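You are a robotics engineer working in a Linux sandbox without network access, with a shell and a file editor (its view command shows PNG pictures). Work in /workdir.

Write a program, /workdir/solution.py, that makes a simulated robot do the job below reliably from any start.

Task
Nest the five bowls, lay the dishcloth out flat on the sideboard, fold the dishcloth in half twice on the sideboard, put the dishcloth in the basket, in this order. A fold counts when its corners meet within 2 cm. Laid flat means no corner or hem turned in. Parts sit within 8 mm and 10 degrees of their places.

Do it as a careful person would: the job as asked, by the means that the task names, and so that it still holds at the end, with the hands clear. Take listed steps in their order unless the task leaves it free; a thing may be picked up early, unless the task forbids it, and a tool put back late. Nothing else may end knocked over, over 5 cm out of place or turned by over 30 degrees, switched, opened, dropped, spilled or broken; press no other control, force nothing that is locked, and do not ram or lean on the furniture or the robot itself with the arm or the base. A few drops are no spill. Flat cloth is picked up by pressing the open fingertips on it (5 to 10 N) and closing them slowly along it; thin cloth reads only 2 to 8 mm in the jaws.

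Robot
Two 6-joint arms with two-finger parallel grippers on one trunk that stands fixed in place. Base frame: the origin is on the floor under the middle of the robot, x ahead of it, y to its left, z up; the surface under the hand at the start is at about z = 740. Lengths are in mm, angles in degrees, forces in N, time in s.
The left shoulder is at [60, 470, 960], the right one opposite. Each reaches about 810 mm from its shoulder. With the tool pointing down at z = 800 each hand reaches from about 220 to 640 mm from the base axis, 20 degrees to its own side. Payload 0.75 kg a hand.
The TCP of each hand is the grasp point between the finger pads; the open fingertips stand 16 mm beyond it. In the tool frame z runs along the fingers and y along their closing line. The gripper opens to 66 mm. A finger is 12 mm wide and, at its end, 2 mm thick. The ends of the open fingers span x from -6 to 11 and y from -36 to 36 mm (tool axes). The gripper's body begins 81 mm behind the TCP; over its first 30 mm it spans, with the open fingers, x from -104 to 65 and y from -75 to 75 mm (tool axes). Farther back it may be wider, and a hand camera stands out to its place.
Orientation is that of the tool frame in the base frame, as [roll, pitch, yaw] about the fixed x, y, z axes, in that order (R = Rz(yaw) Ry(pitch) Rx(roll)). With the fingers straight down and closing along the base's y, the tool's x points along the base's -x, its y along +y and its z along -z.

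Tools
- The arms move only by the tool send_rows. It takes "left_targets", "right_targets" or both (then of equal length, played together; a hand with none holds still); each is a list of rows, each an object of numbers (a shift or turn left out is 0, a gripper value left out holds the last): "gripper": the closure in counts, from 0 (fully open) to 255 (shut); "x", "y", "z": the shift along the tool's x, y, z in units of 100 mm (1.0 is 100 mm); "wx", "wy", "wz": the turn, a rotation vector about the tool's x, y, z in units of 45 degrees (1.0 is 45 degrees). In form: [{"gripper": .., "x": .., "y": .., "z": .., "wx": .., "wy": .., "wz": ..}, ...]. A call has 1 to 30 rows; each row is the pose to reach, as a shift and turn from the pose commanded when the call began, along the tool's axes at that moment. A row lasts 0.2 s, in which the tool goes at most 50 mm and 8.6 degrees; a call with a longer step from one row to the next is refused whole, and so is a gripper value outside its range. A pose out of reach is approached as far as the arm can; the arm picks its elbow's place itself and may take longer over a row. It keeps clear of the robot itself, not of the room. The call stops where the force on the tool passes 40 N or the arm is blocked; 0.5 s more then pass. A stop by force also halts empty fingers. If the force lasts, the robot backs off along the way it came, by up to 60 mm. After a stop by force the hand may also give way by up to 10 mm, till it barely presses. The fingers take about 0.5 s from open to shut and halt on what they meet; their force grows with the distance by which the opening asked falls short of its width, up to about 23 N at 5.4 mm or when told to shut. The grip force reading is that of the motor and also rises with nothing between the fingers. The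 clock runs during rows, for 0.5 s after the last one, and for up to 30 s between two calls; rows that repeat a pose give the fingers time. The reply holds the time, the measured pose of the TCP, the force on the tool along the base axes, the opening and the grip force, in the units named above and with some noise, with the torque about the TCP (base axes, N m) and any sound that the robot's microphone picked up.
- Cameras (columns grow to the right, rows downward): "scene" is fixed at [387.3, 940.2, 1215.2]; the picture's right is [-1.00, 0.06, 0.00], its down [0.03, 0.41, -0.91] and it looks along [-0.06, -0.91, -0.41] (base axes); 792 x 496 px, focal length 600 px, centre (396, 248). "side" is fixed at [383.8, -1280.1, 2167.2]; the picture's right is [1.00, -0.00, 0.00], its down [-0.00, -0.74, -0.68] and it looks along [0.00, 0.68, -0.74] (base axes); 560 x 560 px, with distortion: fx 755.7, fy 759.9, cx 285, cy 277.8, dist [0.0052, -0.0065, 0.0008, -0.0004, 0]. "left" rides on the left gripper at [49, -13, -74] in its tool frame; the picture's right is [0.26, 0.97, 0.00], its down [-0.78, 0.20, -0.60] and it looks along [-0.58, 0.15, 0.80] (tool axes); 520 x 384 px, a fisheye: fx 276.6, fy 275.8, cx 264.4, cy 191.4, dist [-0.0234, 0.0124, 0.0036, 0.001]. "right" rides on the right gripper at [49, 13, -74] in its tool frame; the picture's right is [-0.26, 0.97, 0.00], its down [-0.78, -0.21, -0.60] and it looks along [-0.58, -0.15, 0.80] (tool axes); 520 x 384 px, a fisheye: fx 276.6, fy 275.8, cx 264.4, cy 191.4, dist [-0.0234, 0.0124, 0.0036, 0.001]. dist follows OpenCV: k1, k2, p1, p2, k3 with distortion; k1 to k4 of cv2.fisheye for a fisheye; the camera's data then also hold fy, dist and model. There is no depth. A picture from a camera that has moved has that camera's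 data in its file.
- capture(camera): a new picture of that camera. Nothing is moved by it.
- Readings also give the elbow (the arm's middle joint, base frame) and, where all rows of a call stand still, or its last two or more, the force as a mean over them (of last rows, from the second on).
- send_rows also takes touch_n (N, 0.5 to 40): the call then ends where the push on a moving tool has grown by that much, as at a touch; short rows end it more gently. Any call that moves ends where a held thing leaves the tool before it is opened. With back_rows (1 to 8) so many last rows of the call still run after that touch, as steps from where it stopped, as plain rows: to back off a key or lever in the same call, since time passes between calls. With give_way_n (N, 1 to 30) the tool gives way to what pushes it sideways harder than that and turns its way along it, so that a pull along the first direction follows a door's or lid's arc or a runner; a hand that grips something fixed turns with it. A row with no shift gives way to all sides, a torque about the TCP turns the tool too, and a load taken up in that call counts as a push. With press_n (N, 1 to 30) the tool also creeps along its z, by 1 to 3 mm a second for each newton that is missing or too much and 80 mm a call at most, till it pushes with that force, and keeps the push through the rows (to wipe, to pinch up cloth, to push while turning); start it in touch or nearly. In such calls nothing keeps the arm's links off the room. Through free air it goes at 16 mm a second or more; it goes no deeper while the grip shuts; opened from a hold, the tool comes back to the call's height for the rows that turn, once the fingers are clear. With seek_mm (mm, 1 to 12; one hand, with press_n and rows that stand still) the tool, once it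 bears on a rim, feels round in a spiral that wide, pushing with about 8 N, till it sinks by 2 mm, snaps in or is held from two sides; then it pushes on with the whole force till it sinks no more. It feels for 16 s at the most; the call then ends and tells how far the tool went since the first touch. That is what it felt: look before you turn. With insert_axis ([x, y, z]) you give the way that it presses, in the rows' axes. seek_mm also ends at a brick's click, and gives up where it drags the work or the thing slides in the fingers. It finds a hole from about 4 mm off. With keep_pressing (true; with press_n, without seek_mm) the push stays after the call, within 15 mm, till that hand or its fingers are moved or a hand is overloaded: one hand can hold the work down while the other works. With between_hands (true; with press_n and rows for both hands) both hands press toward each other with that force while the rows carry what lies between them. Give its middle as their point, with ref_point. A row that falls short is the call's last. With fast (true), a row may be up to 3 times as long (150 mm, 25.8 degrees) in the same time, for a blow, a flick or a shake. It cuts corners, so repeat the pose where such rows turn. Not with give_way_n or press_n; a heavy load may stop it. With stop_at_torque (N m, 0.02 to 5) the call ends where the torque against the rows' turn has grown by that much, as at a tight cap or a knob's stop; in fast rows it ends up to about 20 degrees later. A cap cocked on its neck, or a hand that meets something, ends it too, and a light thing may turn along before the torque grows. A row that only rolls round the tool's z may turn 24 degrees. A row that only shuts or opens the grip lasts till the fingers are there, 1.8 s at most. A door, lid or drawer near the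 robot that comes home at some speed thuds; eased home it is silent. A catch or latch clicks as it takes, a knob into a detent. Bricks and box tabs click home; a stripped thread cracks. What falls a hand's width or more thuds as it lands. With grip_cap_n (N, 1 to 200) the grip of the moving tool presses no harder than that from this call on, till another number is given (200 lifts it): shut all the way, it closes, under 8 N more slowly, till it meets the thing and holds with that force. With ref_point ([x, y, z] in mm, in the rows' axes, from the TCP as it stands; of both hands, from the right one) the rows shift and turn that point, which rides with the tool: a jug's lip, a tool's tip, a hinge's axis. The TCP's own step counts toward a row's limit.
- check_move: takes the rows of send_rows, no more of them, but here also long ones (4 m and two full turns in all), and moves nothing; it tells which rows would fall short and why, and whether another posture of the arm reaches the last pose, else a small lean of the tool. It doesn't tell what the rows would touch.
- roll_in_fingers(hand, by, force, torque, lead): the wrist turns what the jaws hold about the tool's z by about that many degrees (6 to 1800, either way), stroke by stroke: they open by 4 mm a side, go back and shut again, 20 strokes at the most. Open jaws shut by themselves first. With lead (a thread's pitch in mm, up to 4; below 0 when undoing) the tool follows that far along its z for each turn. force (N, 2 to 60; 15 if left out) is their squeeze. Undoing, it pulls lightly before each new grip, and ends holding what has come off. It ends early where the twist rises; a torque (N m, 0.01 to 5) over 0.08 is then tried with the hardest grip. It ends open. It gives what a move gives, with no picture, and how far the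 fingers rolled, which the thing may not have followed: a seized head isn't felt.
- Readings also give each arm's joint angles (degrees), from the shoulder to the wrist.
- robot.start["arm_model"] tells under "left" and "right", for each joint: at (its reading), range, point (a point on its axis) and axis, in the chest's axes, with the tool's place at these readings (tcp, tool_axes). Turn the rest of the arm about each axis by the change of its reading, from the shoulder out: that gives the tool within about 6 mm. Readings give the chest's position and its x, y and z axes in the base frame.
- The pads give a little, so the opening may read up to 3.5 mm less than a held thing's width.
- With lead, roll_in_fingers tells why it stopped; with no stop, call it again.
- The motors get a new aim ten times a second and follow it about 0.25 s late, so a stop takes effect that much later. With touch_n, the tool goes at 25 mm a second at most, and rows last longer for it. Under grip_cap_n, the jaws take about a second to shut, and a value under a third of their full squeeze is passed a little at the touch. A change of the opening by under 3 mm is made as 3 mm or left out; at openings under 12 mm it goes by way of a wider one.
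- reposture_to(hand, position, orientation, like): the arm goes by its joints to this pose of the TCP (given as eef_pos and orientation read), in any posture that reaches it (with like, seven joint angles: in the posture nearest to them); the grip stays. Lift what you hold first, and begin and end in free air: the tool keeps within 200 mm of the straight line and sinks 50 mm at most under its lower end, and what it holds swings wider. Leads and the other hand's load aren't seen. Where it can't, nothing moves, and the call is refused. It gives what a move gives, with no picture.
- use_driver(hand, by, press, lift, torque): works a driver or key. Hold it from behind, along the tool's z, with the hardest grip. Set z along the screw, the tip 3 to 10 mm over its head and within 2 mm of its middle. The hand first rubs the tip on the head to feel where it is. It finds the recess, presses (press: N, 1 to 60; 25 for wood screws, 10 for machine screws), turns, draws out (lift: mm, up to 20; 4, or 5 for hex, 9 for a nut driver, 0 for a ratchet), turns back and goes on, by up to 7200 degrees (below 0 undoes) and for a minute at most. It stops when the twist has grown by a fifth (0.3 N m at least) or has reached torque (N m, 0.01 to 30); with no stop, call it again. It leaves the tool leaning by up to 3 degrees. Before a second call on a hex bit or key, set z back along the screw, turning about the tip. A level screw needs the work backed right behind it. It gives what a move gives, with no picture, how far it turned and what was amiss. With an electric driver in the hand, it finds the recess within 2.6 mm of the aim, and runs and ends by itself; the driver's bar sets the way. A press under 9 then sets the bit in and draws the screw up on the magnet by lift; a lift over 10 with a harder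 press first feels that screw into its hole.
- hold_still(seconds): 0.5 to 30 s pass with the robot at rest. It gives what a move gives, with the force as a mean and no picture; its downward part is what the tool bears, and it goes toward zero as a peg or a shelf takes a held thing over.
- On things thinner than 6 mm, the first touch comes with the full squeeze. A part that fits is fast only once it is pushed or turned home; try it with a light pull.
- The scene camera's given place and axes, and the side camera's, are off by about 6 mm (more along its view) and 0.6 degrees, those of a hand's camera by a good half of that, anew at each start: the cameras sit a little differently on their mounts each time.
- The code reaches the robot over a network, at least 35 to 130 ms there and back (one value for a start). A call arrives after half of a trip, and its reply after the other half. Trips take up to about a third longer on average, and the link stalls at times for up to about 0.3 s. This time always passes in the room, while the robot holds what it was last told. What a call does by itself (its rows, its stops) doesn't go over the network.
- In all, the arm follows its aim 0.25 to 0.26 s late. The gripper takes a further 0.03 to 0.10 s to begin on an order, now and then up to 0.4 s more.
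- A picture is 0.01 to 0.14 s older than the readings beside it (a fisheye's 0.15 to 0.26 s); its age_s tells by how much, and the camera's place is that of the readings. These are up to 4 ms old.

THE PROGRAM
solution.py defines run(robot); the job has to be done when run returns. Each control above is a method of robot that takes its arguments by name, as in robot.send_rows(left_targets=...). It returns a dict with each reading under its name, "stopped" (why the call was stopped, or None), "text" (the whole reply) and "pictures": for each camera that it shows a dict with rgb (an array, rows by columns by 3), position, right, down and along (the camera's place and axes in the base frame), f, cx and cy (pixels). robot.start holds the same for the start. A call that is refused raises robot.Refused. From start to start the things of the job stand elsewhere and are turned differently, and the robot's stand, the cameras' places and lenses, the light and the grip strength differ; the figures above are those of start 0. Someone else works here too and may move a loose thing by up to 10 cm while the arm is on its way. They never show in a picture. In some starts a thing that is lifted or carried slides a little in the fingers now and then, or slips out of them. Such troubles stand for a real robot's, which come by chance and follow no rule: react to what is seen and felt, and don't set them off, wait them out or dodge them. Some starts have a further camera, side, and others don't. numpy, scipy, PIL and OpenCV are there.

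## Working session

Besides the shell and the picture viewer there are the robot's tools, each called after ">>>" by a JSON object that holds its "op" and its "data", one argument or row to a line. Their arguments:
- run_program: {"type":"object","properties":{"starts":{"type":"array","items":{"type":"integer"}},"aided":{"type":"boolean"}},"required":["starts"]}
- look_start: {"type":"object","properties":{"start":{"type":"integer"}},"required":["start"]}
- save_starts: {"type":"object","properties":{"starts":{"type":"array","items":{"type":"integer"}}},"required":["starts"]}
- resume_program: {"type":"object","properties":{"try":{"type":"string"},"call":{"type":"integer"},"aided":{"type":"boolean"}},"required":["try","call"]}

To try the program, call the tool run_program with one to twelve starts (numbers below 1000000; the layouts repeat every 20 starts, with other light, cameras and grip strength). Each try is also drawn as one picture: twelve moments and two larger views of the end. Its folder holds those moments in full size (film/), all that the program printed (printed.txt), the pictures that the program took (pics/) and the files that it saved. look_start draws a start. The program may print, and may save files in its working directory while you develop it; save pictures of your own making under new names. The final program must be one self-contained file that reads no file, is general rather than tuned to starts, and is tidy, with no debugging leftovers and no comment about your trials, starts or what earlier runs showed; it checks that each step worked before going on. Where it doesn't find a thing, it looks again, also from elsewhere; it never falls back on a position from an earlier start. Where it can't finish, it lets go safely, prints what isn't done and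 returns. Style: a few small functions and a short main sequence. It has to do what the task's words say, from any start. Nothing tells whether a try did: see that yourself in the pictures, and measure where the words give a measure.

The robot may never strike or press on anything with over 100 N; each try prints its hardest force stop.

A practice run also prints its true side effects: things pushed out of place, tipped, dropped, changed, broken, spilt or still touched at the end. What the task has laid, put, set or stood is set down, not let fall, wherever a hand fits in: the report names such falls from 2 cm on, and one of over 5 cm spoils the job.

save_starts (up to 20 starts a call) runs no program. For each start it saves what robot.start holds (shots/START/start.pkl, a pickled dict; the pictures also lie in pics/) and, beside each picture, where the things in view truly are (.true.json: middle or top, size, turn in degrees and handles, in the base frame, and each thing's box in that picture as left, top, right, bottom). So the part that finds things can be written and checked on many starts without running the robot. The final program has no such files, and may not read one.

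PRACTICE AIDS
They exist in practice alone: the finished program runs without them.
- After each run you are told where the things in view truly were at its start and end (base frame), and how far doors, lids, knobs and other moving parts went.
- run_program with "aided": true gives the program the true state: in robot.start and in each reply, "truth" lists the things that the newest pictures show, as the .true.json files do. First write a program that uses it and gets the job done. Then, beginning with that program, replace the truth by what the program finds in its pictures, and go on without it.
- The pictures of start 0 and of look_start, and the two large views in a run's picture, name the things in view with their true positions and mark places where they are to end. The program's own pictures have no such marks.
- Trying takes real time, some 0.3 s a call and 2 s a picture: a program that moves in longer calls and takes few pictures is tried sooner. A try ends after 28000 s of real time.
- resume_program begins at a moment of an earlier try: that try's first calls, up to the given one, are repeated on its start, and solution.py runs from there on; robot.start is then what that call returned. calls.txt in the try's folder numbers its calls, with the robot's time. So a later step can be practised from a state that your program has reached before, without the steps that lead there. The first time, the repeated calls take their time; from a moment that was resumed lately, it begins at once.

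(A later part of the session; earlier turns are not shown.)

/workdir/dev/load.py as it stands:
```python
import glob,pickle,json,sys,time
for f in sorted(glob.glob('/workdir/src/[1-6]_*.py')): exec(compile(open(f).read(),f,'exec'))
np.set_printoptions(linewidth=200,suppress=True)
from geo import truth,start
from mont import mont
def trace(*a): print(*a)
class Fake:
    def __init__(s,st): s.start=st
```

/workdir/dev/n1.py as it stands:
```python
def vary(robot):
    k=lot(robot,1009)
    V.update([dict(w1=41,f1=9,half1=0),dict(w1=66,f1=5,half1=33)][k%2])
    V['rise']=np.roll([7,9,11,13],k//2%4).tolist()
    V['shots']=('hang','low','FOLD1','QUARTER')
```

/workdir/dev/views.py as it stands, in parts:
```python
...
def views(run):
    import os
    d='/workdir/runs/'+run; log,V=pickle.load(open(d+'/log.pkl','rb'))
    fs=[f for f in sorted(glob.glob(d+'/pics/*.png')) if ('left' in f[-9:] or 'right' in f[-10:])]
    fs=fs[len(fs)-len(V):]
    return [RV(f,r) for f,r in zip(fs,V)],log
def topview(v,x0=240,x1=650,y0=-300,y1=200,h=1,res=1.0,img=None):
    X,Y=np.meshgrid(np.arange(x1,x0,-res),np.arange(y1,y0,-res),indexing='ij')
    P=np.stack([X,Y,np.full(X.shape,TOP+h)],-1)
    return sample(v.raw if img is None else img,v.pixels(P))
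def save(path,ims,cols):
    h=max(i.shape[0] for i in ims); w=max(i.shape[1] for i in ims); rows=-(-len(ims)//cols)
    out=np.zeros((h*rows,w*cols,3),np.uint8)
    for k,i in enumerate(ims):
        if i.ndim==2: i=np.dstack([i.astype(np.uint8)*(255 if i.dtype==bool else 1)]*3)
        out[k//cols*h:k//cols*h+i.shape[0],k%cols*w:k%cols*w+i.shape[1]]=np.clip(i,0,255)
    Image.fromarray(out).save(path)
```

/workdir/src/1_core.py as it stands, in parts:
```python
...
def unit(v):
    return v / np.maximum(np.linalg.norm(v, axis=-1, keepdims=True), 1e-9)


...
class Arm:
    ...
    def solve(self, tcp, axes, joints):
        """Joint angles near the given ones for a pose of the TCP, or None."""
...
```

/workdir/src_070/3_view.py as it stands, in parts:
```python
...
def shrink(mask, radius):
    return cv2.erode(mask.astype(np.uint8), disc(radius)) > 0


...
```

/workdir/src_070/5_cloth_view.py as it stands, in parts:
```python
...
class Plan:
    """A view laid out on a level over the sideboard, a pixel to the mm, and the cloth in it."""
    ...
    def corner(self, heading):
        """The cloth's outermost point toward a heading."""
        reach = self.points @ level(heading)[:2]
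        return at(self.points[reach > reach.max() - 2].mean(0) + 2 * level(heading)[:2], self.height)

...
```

View /workdir/v/a.jpg

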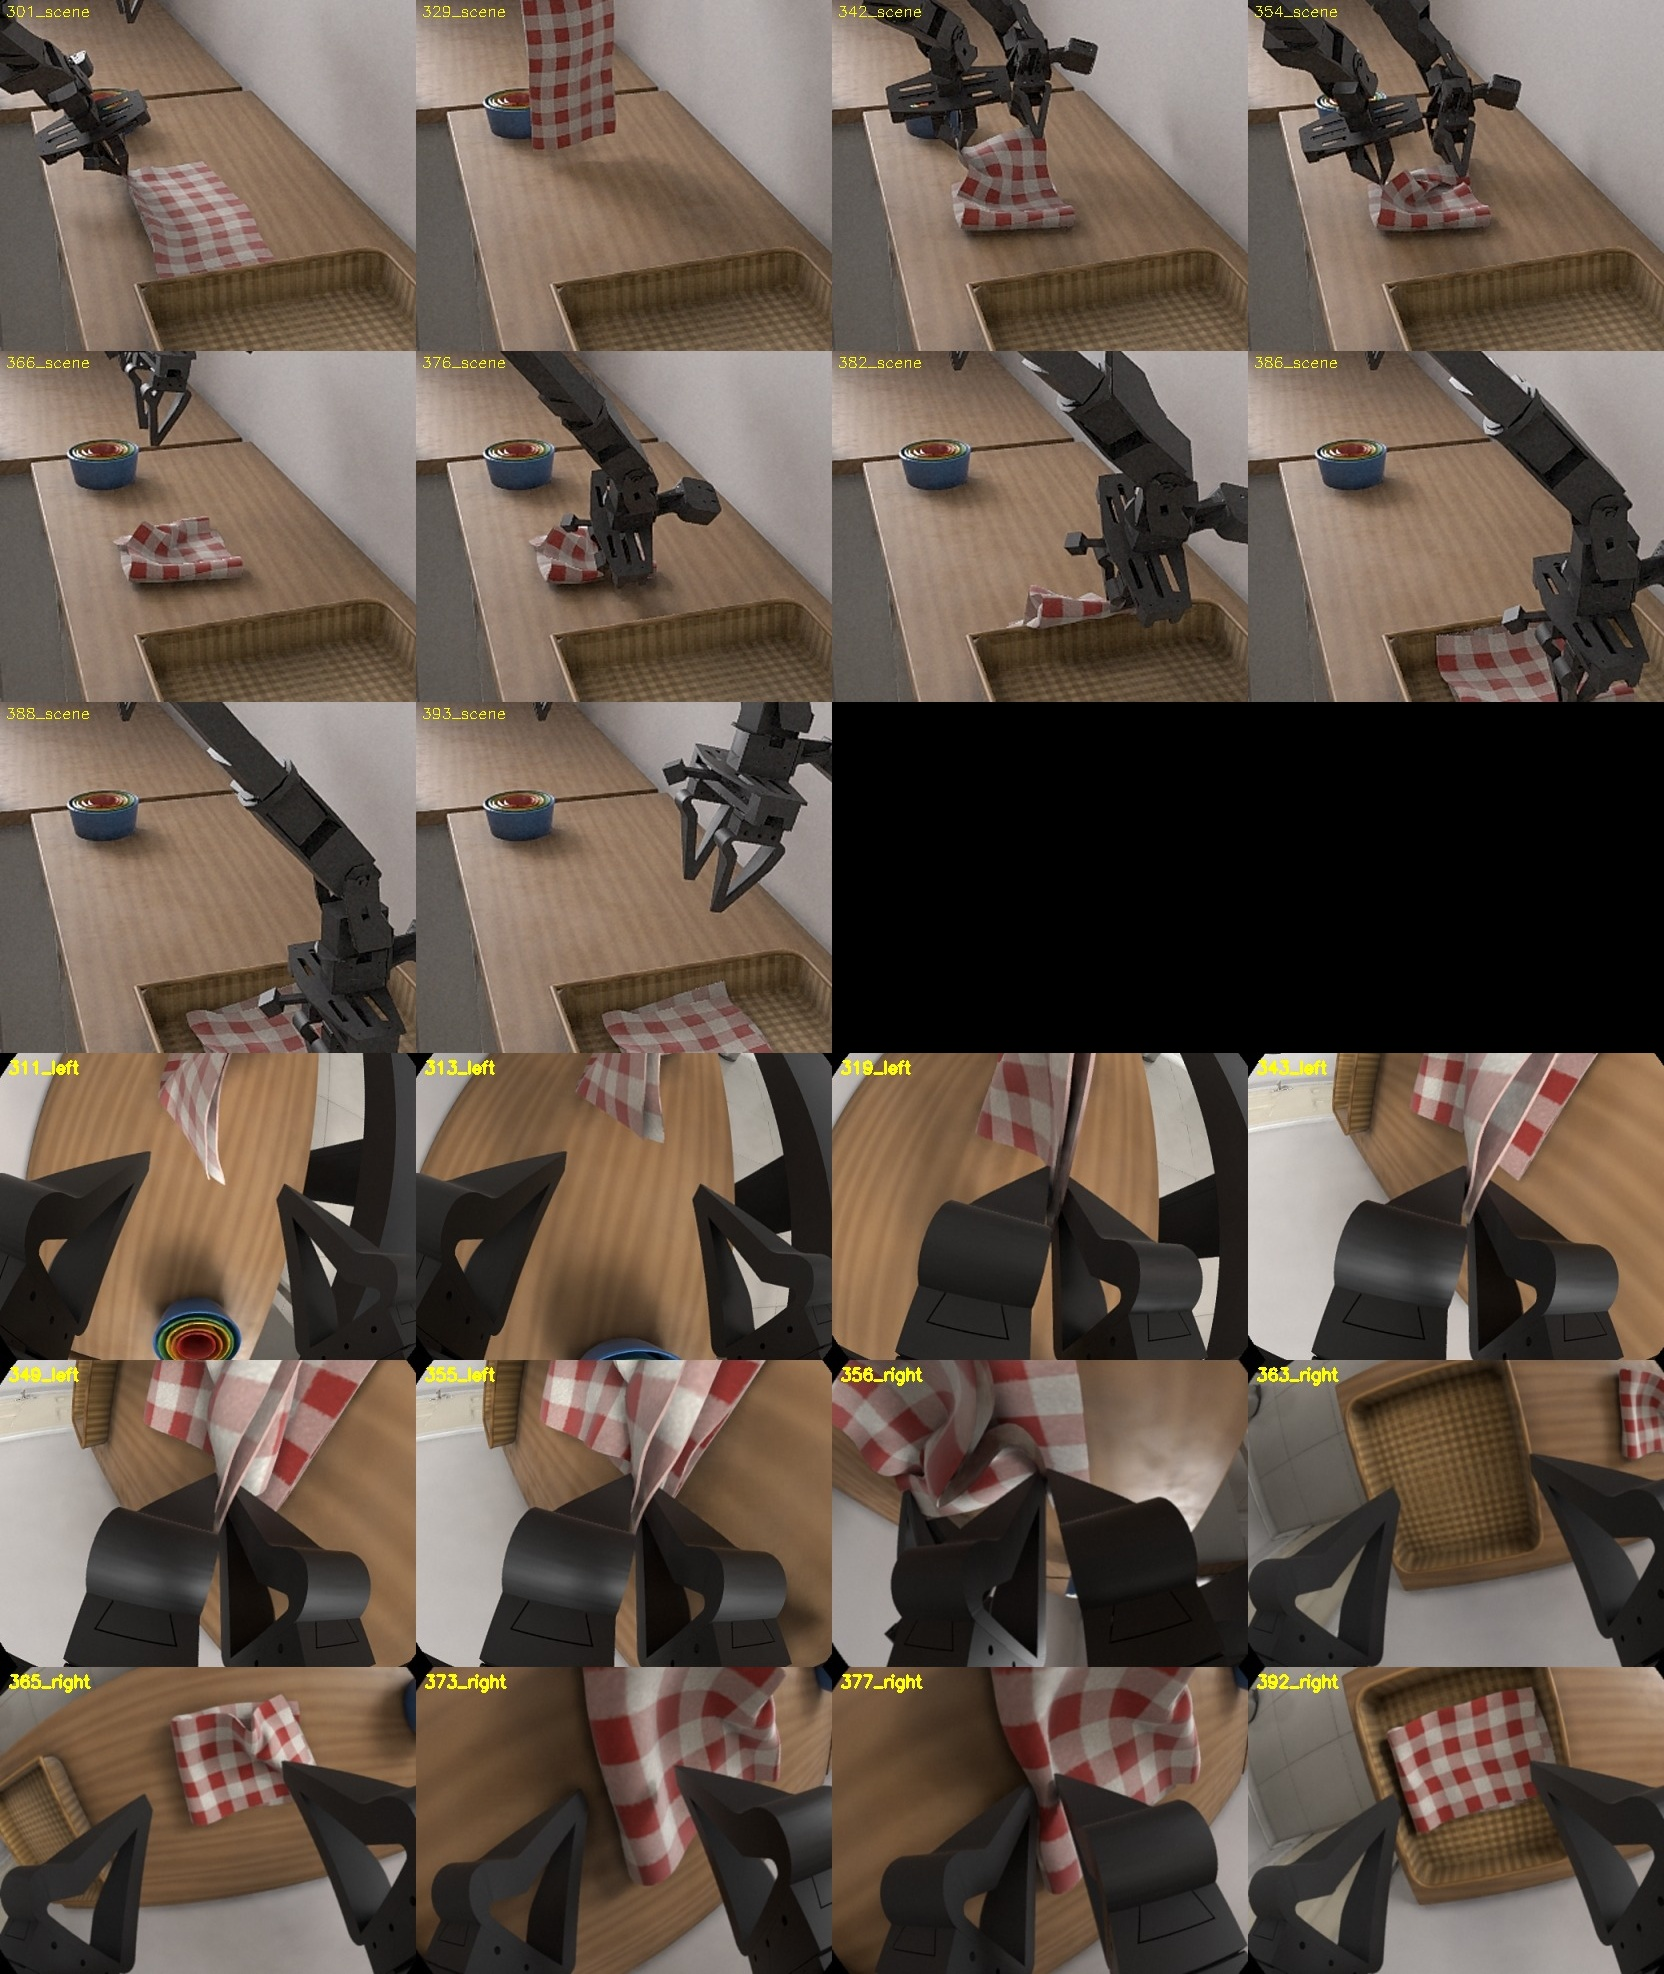

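```bash
cd /workdir
cat > dev/t11.py <<'E'
from views import *
class B: front=248.5; wall=641.2
B.bowls=[type('b',(),dict(place=np.array([355.,320,740])))]
vs,log=views('088_start115')
ims=[]
for i,v in enumerate(vs):
    if v.path[-12:] in ('311_left.png','313_left.png','343_left.png','349_left.png'):
        p=Plan(v,B); print(v.path[-12:],v.eye.round(),p.corner(90).round(1),p.corner(60).round(1),p.corner(45).round(1))
        t=topview(v,200,680,-200,250,3); m=p.cloth[::-1,::-1][:,190:640]; t=t.copy(); t[m&~shrink(m,1)]=(0,255,0); ims.append(t)
        if '31' in v.path[-12:-9]:
            ray=unit(p.corner(90)-v.eye); globals().setdefault('rays',[]).append((v.eye,ray))
A=[np.eye(3)-np.outer(r,r) for e,r in rays]; P=np.linalg.solve(sum(A),sum(a@e for a,(e,r) in zip(A,rays))); print(P.round(1),[np.linalg.norm(a@(P-e)).round(1) for a,(e,r) in zip(A,rays)],[r.round(2) for e,r in rays])
for n,k,r in log:
    if n=='capture' and 393<r['t']<396: print([t['own_corners'] for t in r['truth'] if t['name']=='dishcloth'])
save('/workdir/v/a.jpg',ims,4)
E
cd dev; python3 t11.py
```

```text
Traceback (most recent call last):
  File "/workdir/dev/t11.py", line 8, in <module>
    p=Plan(v,B); print(v.path[-12:],v.eye.round(),p.corner(90).round(1),p.corner(60).round(1),p.corner(45).round(1))
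                                                  ~~~~~~~~^^^^
  File "/workdir/src/5_cloth_view.py", line 67, in corner
    return at(self.points[reach > reach.max() - 2].mean(0) + 2 * level(heading)[:2], self.height)
                                  ~~~~~~~~~^^
ValueError: zero-size array to reduction operation maximum which has no identity
```

View /workdir/v/a.jpg

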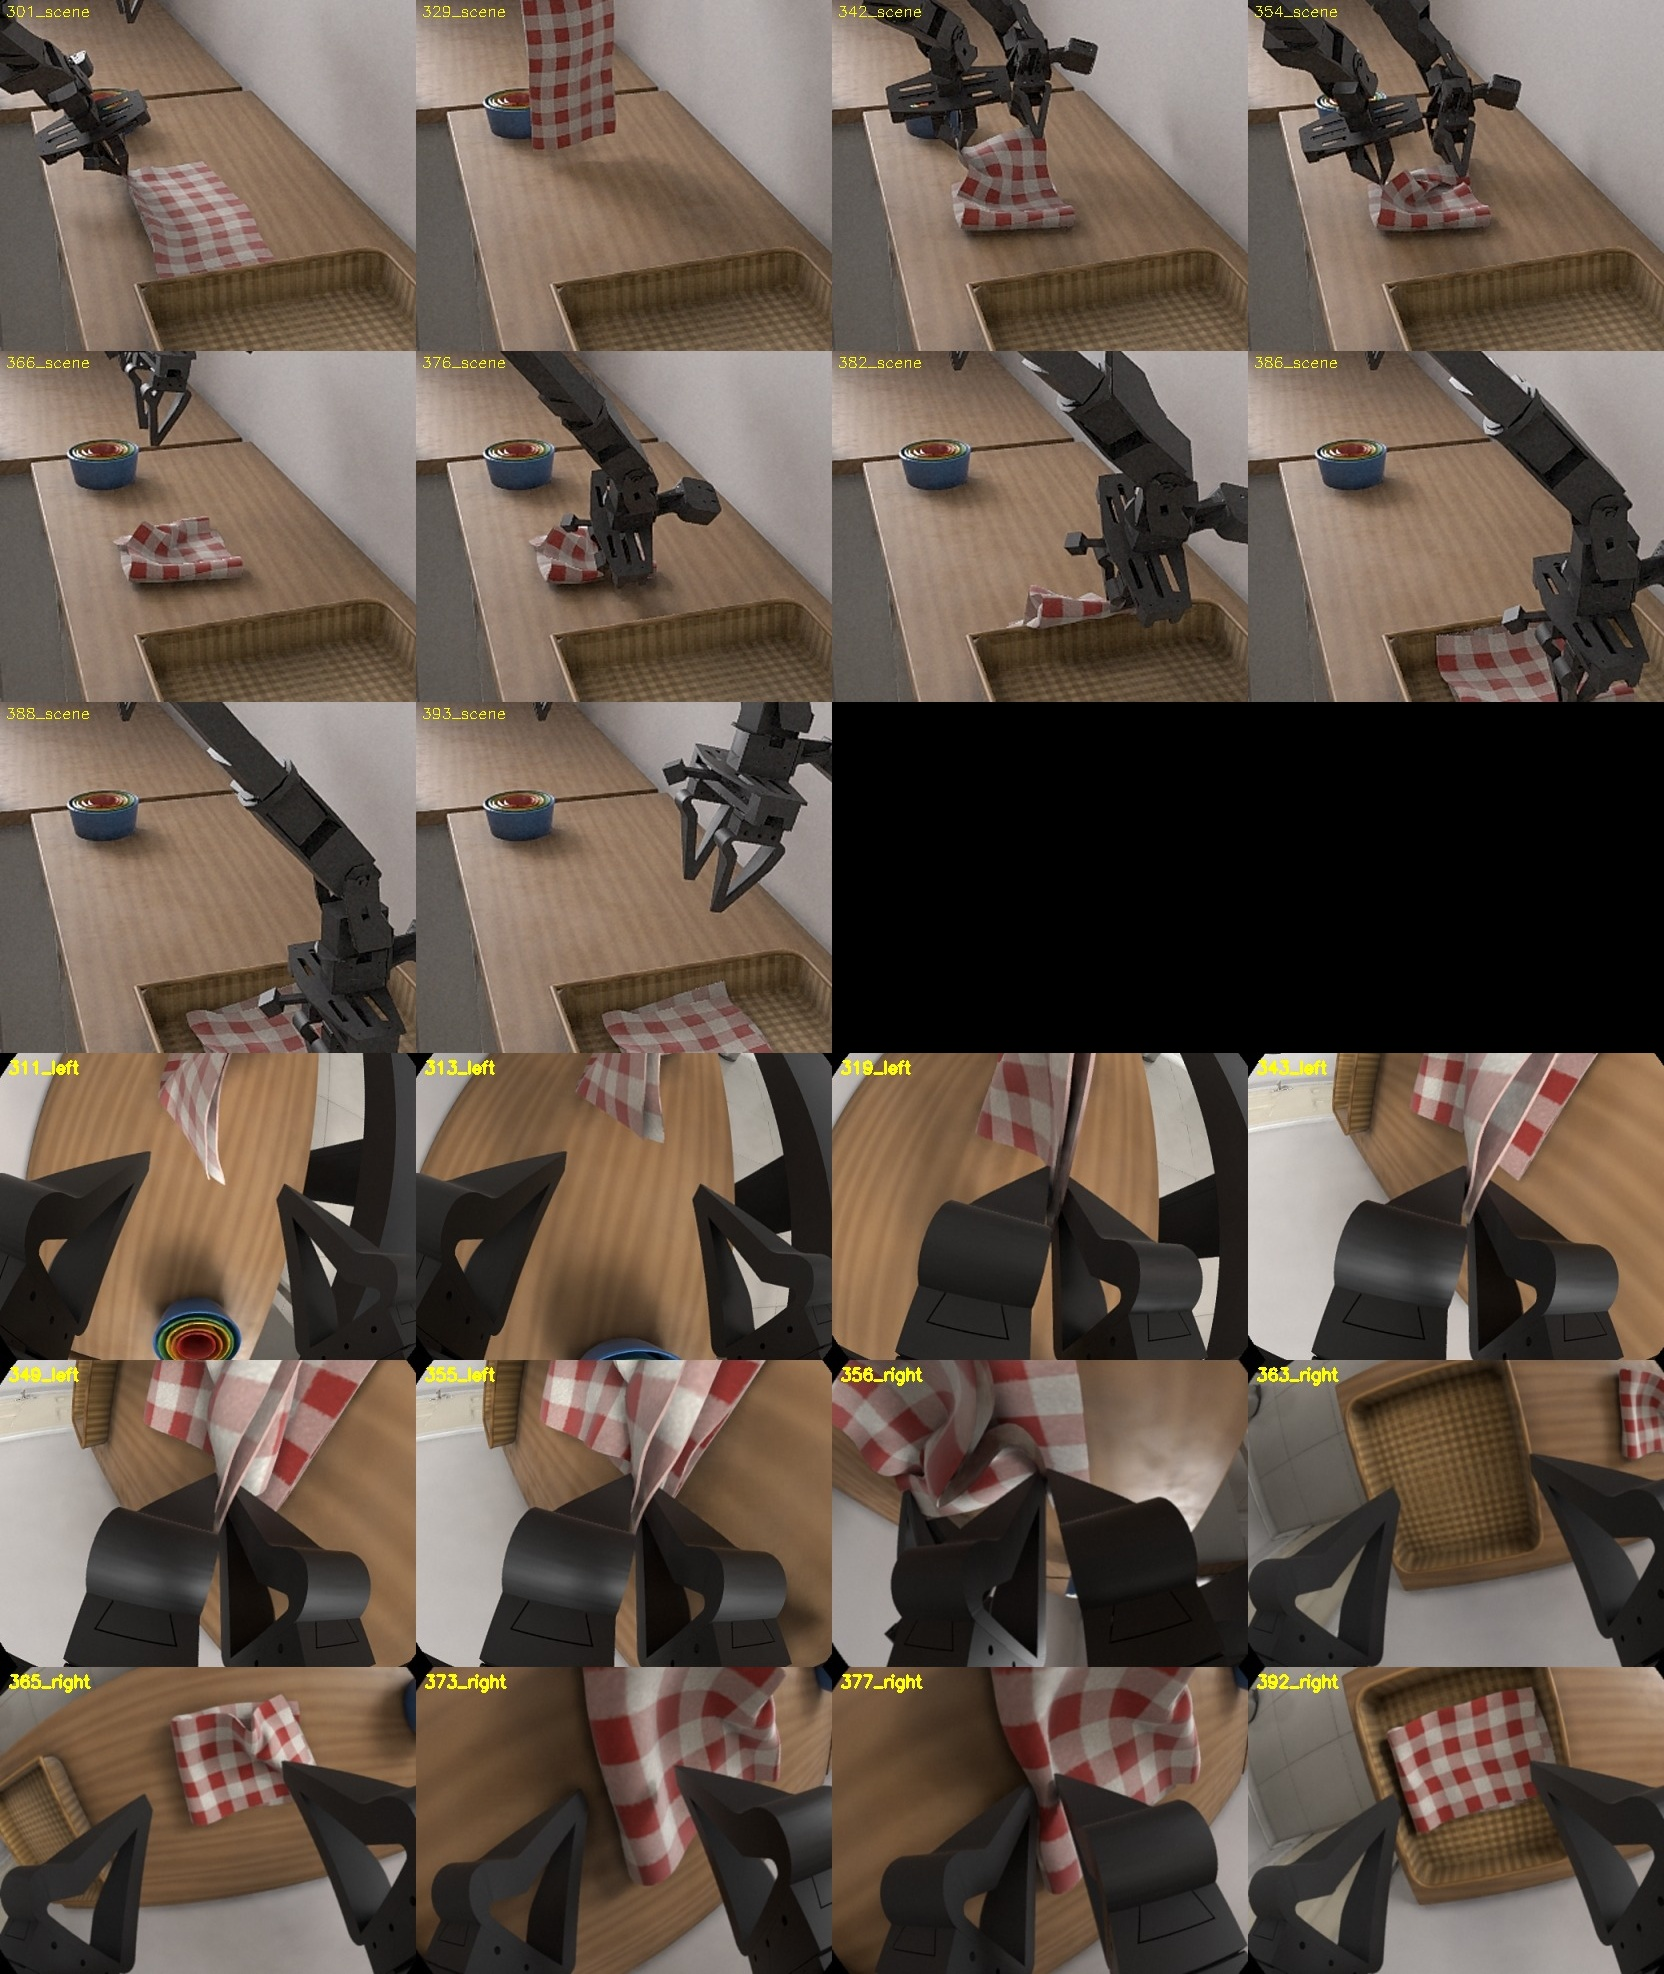

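```bash
cd /workdir; cat > dev/t11.py <<'E'
from views import *
ims=[]
for run,names in (('088_start115',('311_left.png','313_left.png','343_left.png')),('085_start115',('319_left.png',))):
  vs,log=views(run)
  for v in vs:
    if v.path[-12:] in names:
        lg=np.log(v.rgb+4); red,warm=lg[...,0]-lg[...,1],lg[...,1]-lg[...,2]
        c=np.s_[0:260,120:400]
        ims.append(np.vstack([v.raw[c],cv2.applyColorMap(np.clip((red-warm+0.2)[c]*255/0.8,0,255).astype(np.uint8),cv2.COLORMAP_JET)[...,::-1],cv2.applyColorMap(np.clip((warm+0.2)[c]*255/0.8,0,255).astype(np.uint8),cv2.COLORMAP_JET)[...,::-1]]))
save('/workdir/v/a.jpg',ims,4)
E
cd dev; python3 t11.py
```

```text
(no output)
```

View /workdir/v/a.jpg

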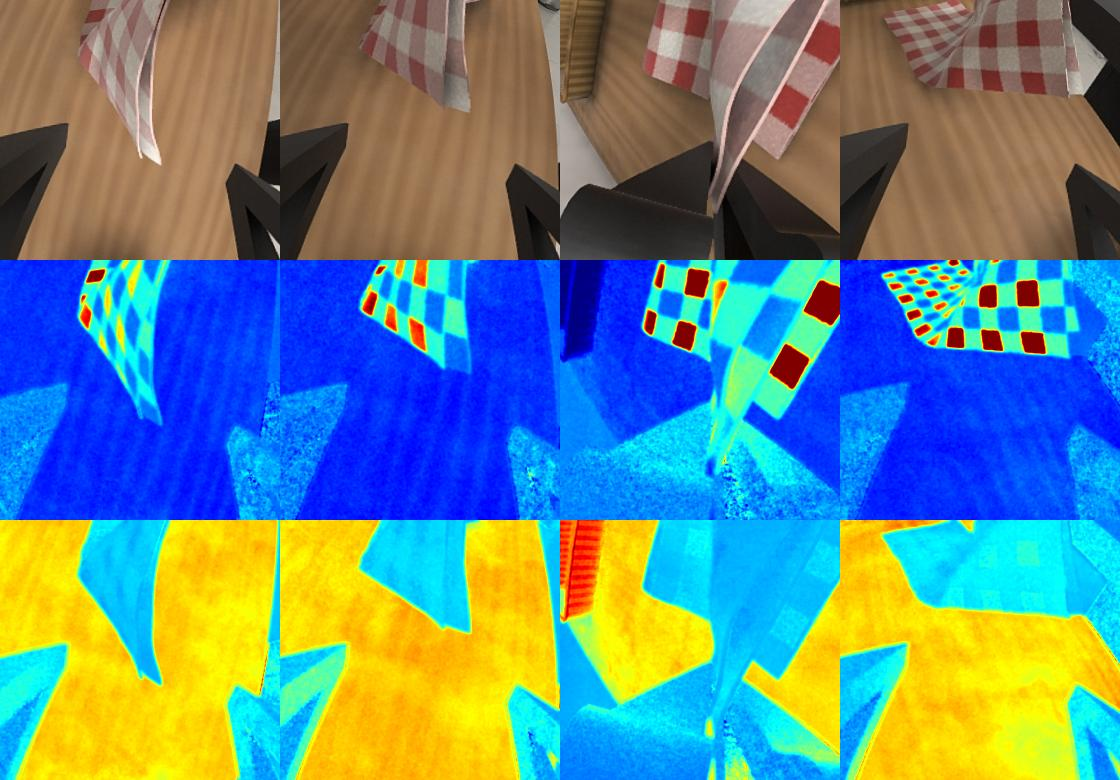

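```bash
cd /workdir && wc -l src/*.py dev/hook.py dev/n17.py dev/n1.py dev/t11.py && cat src/1_core.py src/2_ways.py
```

```text
  308 src/1_core.py
   63 src/2_ways.py
  279 src/3_view.py
  196 src/4_bowls.py
  118 src/5_cloth_view.py
  293 src/6_cloth.py
   27 src/7_main.py
   63 dev/hook.py
   91 dev/n17.py
    5 dev/n1.py
   10 dev/t11.py
 1453 total
"""Nest five bowls, spread a dishcloth, fold it in half twice and lay it in the basket.

Lengths are in mm and angles in degrees, in the robot's base frame. The arms' readings are
off by several degrees, so they are first calibrated against what the hand cameras see.
"""
import cv2
import numpy as np
from scipy.spatial.transform import Rotation

TOP = 740.0                                   # height of the sideboard's top
UP = np.array([0.0, 0.0, 1.0])
OPEN = 66.0                                   # widest opening of the fingers
TIP = np.array([3.5, 0.0, 16.0])              # middle of the fingertips, tool frame
HAND = np.array([(x, side * y, z) for side in (-1, 1) for x, y, z in [   # the hand's outermost points
    (-106, 24, -92), (-106, 24, -140), (-37, 75, -65), (37, 75, -65), (-37, 75, -105), (37, 75, -105),
    (67, 28, -70), (-32, 55, -45), (32, 55, -45), (-40, 40, -210), (40, 40, -210)]], float)


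class Unfinished(Exception):
    """A step of the job could not be done."""


class Mishap(Unfinished):
    """A try at a step went wrong; it may be made again."""


# ---------------------------------------------------------------- geometry

def unit(v):
    return v / np.maximum(np.linalg.norm(v, axis=-1, keepdims=True), 1e-9)


def turn(vector):
    return Rotation.from_rotvec(vector, degrees=True).as_matrix()


def turn_vector(matrix):
    return Rotation.from_matrix(matrix).as_rotvec(degrees=True)


def level(heading):
    return np.array([np.cos(np.radians(heading)), np.sin(np.radians(heading)), 0.0])


def bearing(vector):
    return np.degrees(np.arctan2(vector[1], vector[0]))


def apart(a, b):
    """Distance between two points, seen from above."""
    return np.linalg.norm(a[:2] - b[:2])


def at(xy, height=0.0):
    """The point so high over the sideboard."""
    return np.array([xy[0], xy[1], TOP + height])


def pointing(yaw=0.0, lean=0.0, heading=0.0):
    """Tool axes: fingers down, turned by yaw, their tips then swung by lean toward heading."""
    return turn(lean * level(heading - 90)) @ turn(yaw * UP) @ np.diag([-1.0, 1.0, -1.0])


def fit(misses, expected, spread, scales, start=None):
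    """Parameters that make the misses (pixels) small, outliers aside, and stay near the expected.

    One Gauss-Newton step is made for each scale, the size of miss that still counts in full."""
    x = np.array(expected if start is None else start, float)
    stiffness = (3.0 / np.asarray(spread, float)) ** 2
    for scale in scales:
        here = misses(x)
        slopes = np.array([misses(x + step) - here for step in np.eye(len(x)) * 0.02]) / 0.02
        weighted = slopes / (1 + (here / scale) ** 2)
        x -= np.linalg.solve(weighted @ slopes.T + np.diag(stiffness),
                             weighted @ here + stiffness * (x - expected))
    return x


# ---------------------------------------------------------------- arms

class Arm:
    """One arm. Poses are (fingertip point, tool axes), corrected by the calibration."""
    JOINTS = [0, 1, 3, 4, 5, 6]
    FRICTION = np.array([0.12, 0.95, 0.35, 0.12, 0.17, 0.12])     # each joint's dead band
    GIVE = np.array([0.33, 0.36, 0.2, 0.5, 0.15, 0.8])            # its yield, degrees per N m
    asked = OPEN                                                  # the opening last asked for

    def __init__(self, name, start):
        model = start["arm_model"][name]
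        chest, axes = np.array(start["chest position"]), np.array(start["chest axes"])
        self.name, self.side = name, 1 if name == "left" else -1
        self.zero, self.range = (np.array(model[key])[self.JOINTS] for key in ("at", "range"))
        self.points = chest + np.array(model["point"])[self.JOINTS] @ axes
        self.axes = unit(np.array(model["axis"])[self.JOINTS] @ axes)
        self.tool = (chest + model["tcp"] @ axes,
                     Rotation.from_matrix((model["tool_axes"] @ axes).T).as_matrix())
        self.offset = np.zeros(6)             # true joint angles less their readings
        self.read(start)
        self.rebase()
        tcp, axes, _ = self.chain(self.joints)
        picture = start["pictures"][name]
        lens = np.array([picture[key] for key in ("right", "down", "along")]).T
        self.mount = ((picture["position"] - tcp) @ axes,
                      Rotation.from_matrix(axes.T @ lens).as_matrix())

    def chain(self, joints):
        """TCP, tool axes and Jacobian at these joint angles."""
        spin, shift, points, axes = np.eye(3), np.zeros(3), [], []
        turns = turn(self.axes * (joints - self.zero)[:, None])
        for step, point, axis in zip(turns, self.points, self.axes):
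            points.append(spin @ point + shift)
            axes.append(spin @ axis)
            shift, spin = shift + spin @ (point - step @ point), spin @ step
        tcp, axes = spin @ self.tool[0] + shift, np.array(axes)
        jacobian = np.vstack([np.radians(np.cross(axes, tcp - points)).T, 3 * axes.T])
        return tcp, spin @ self.tool[1], jacobian

    def solve(self, tcp, axes, joints):
        """Joint angles near the given ones for a pose of the TCP, or None."""
        for _ in range(30):
            here, now, jacobian = self.chain(joints)
            miss = np.r_[tcp - here, 3 * turn_vector(axes @ now.T)]
            if np.linalg.norm(miss) < 0.03:
                return joints
            step = np.linalg.solve(jacobian.T @ jacobian + 0.01 * np.eye(6), jacobian.T @ miss)
            joints = joints + step / max(1.0, abs(step).max() / 25)
        return None

    def joints_for(self, pose, near):
        """Readings at which the fingertips truly have this pose, or None."""
        joints = self.solve(pose[0] - pose[1] @ TIP, pose[1], near + self.offset)
        return None if joints is None else joints - self.offset

    def pose_at(self, joints):
        tcp, axes, _ = self.chain(joints + self.offset)
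        return tcp + axes @ TIP, axes

    def posture(self, pose):
        """Readings for a pose with the elbow up and the wrist not wound round, or None."""
        swing = -self.side * bearing(pose[0] - self.points[0])
        yaw = bearing(np.cross(pose[1][:, 1], UP))
        joints = self.joints_for(pose, np.array([swing, 30, 80, 0, 65, swing + self.side * yaw]))
        return None if joints is None else (joints + 180) % 360 - 180

    def ease(self, pose):
        """Degrees to spare in a pose before a joint limit, a stretched elbow or a straight wrist."""
        joints = self.posture(pose)
        if joints is None:
            return -90.0
        limits = np.r_[joints - self.range[:, 0], self.range[:, 1] - joints].min()
        return min(limits - 3, joints[2] - 28, joints[4] - 12)

    def read(self, reply):
        axes = Rotation.from_euler("xyz", reply[self.name + "_orientation"], degrees=True)
        joints = np.array(reply[self.name + "_joint angles"])[self.JOINTS]
        exact = self.solve(np.array(reply[self.name + "_eef_pos"]), axes.as_matrix(), joints)
        self.joints = joints if exact is None else exact
        self.width = reply[self.name + "_width"]
        self.force = np.array(reply[self.name + "_force"])
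        shoulder = self.chain(self.joints)[2][:, 1]
        torque = np.degrees(shoulder[:3]) @ self.force + 1000 * shoulder[3:] / 3 @ reply[self.name + "_moment"]
        self.load = torque / np.degrees(shoulder[2])      # upward force, as the shoulder feels it

    def rebase(self):
        """Take the present readings as the command, as the robot does after a stop."""
        self.aim = self.command = self.joints
        self.lead = np.zeros(6)               # slack taken up in the way each joint last moved
        self.sag = np.zeros(6)                # what the command needs beyond the aim

    @property
    def pose(self):
        return self.pose_at(self.joints)

    @property
    def holding(self):
        return self.asked == 0 and 0.8 < self.width < 16

    @property
    def goal(self):
        return self.pose_at(self.aim)

    def commands_along(self, poses, press):
        """Joint commands that lead through the poses, bearing down with a force, slack taken up."""
        aim, lead, commands = self.aim, self.lead, []
        for pose in poses:
            joints = self.joints_for(pose, aim)
            if joints is None:
                raise Unfinished(f"the {self.name} hand cannot reach {pose[0].round()}")
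            aim, lead = joints, np.clip(lead + 5 * (joints - aim), -self.FRICTION, self.FRICTION)
            torque = -press * np.degrees(self.chain(aim)[2][2]) / 1000 if press else 0.0
            commands.append(aim + lead + self.sag + self.GIVE * torque)
        return commands, aim, lead

    def row(self, base, command):
        """The row that takes the arm from one joint command to another."""
        (tcp0, axes0, _), (tcp, axes, _) = self.chain(base), self.chain(command)
        return np.r_[(tcp - tcp0) @ axes0 / 100, turn_vector(axes0.T @ axes) / 45]


def between(start, end, share):
    return (start[0] + share * (end[0] - start[0]),
            turn(share * turn_vector(end[1] @ start[1].T)) @ start[1])


def shifted(pose, shift):
    return pose[0] + shift, pose[1]


class Body:
    """Both arms, the link to the robot and what is known of the sideboard."""

    def __init__(self, robot):
        self.robot = robot
        self.left, self.right = Arm("left", robot.start), Arm("right", robot.start)
        self.arms = (self.left, self.right)
        self.front = self.wall = None         # x of the top's front and back edges
        self.bowls = bowl_set()

    def send(self, commands, grip=None, **options):
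        """Play joint commands {arm: [...]}, with openings per row; False if the robot stopped."""
        trail = {arm: [arm.command] for arm in commands}
        widths = []
        for index in range(len(next(iter(commands.values())))):
            steps = [arm.row(trail[arm][-1], commands[arm][index]) for arm in commands]
            parts = int(max(max(np.linalg.norm(s[:3]) / 0.46, np.linalg.norm(s[3:]) / 0.18)
                            for s in steps)) + 1
            for arm in commands:
                trail[arm] += list(np.linspace(trail[arm][-1], commands[arm][index], parts + 1)[1:])
            widths += [None if grip is None else grip[index]] * parts
        for first in range(0, len(widths), 30):
            targets = {}
            for arm in commands:
                rows = []
                for command, width in zip(trail[arm][first + 1:first + 31], widths[first:]):
                    row = arm.row(trail[arm][first], command).tolist()
                    rows.append(dict(zip(("x", "y", "z", "wx", "wy", "wz"), row)))
                    if width is not None:
                        rows[-1]["gripper"], arm.asked = float(255 * (1 - width / OPEN)), width
                targets[arm.name + "_targets"] = rows
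                arm.command = command
            reply = self.robot.send_rows(**targets, **options)
            for arm in self.arms:
                arm.read(reply)
            if reply["stopped"] or "out of reach" in reply["text"]:
                for arm in commands:
                    arm.rebase()
                return False
        return True

    def move(self, routes, speed=180.0, width=None, rest=1, press=0.0, **options):
        """Take arms through their poses {arm: [...]} in step; False if the robot stopped."""
        trails = {arm: [arm.goal] for arm in routes}
        for index in range(len(next(iter(routes.values())))):
            legs = [(trails[arm][-1], routes[arm][index]) for arm in routes]
            rows = int(max(max(np.linalg.norm(b[0] - a[0]) / (0.2 * speed),
                               np.linalg.norm(turn_vector(b[1] @ a[1].T)) / 7) for a, b in legs)) + 1
            for arm, (start, end) in zip(routes, legs):
                trails[arm] += [between(start, end, k / rows) for k in range(1, rows + 1)]
        plans = {arm: arm.commands_along(trail[1:] + trail[-1:] * rest, press)
                 for arm, trail in trails.items()}
        commands = {arm: plan[0] for arm, plan in plans.items()}
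        for arm, plan in plans.items():
            arm.aim, arm.lead = plan[1:]
        count = len(next(iter(commands.values())))
        return self.send(commands, None if width is None else [width] * count, **options)

    def go(self, routes, tolerance=None, **how):
        """Move through free air and, with a tolerance, correct until the readings are within it."""
        if not self.move(routes, **how):
            raise Mishap("an arm was stopped on its way")
        for _ in range(5 if tolerance else 0):
            off = [arm for arm in routes if np.linalg.norm(arm.pose[0] - arm.goal[0]) > tolerance]
            if not off:
                break
            for arm in off:
                miss = arm.aim - arm.joints
                arm.lead = np.where(abs(miss) > 0.1, np.sign(miss) * arm.FRICTION, arm.lead)
                arm.sag = np.clip(arm.sag + miss * (abs(miss) > 0.1), -2, 2)
            self.send({arm: [arm.aim + arm.lead + arm.sag] * 2 for arm in off})

    def fingers(self, arms, width, rows=1):
        """Bring the fingers to an opening, over so many rows."""
        widths = np.linspace(max(arm.width for arm in arms), width, rows + 1)[1:]
        return self.send({arm: [arm.command] * rows for arm in arms}, list(widths))

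    def room(self, pose):
        """How far the hand stays from the wall and from the robot's stand."""
        depth = pose[0][0] + (HAND - TIP) @ pose[1][0]
        return min(self.wall - depth.max(), depth.min() - self.front + 50)

    def park_pose(self, arm):
        return at((340, 400 * arm.side), 210), pointing()

    def begin(self, arm):
        """Go to the rest pose by an absolute move, so that the command is known from here on."""
        tip, axes = self.park_pose(arm)
        angles = Rotation.from_matrix(axes).as_euler("xyz", degrees=True)
        reply = self.robot.reposture_to(hand=arm.name, position=(tip - axes @ TIP).tolist(),
                                        orientation=angles.tolist())
        arm.read(reply)
        arm.rebase()
        arm.aim = arm.command = arm.joints_for((tip, axes), arm.joints)

    def look(self, arm):
        picture = self.robot.capture(camera=arm.name)["pictures"][arm.name]
        return View(picture, arm)



# ---------------------------------------------------------------- ways of the hands

def travel(body, arm, pose, clearance=75.0, **how):
    """Go to a pose by a way on which the fingertips keep a height over the sideboard."""
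    start, end = [(at(p, max(p[2] - TOP, clearance)), axes) for p, axes in (arm.goal, pose)]
    route = [start] if start[0][2] > arm.goal[0][2] + 1 else []
    joints = arm.posture(pose)
    if joints is not None and abs(joints - arm.aim)[5] > 80:
        for share in (1 / 3, 2 / 3):
            route.append((between(start, end, share)[0], arm.pose_at(arm.aim + share * (joints - arm.aim))[1]))
    route += [end] if end[0][2] > pose[0][2] + 1 else []
    body.go({arm: route + [pose]}, **how)


def make_way(body, arm, point):
    """Take the other hand off to its own side, if it is near a point that this one is going to."""
    other = body.right if arm is body.left else body.left
    if (other.goal[0][1] - point[1]) * other.side < 230:
        aside = np.clip(point[1] + 300 * other.side, -420, 420)
        travel(body, other, (at((340, aside), 150), pointing()), rest=0)


def overlook(body, arm, point, distance=230):
    """A view of a point from as nearly straight above as the arm allows."""
    make_way(body, arm, point)
    sight = np.array([-0.33, 0.08 * arm.side, 0.94])
    away = bearing(point - arm.points[0])
    for lean, heading in ((-16, 0), (-8, 0), (0, 0), (10, away), (20, away), (30, away), (40, away)):
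        axes = pointing(0, lean, heading)
        pose = point - axes @ (distance * sight + arm.mount[0] - TIP), axes
        if arm.ease(pose) > 8 and body.room(pose) > 15:
            break
    travel(body, arm, pose, rest=2, width=OPEN)
    return body.look(arm)


def carry(body, stations, speed=70, tolerance=None):
    """Take what the hands hold through the stations, each a pose for every hand."""
    for station in stations:
        routes = {arm: [pose] for arm, pose in station.items()}
        for _ in range(3):
            arrived = body.move(routes, speed, rest=int(station is stations[-1]))
            if not all(arm.holding for arm in station):
                raise Mishap("the fingers lost their hold")
            if arrived:
                break
        else:
            raise Mishap("an arm was stopped on its way")
    if tolerance:
        body.go(routes, tolerance=tolerance)


def let_go(body, arms):
    """Set down whatever these hands hold, open them and raise them clear."""
    holding = [arm for arm in arms if arm.holding]
    if holding:
        body.move({arm: [(at(arm.pose[0], 18), arm.pose[1])] for arm in holding}, speed=60, touch_n=10)
        body.fingers(holding, 12)
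    body.move({arm: [(at(arm.pose[0], max(85, arm.pose[0][2] - TOP)), arm.pose[1])] for arm in arms}, speed=70)
    body.fingers(arms, OPEN)
```

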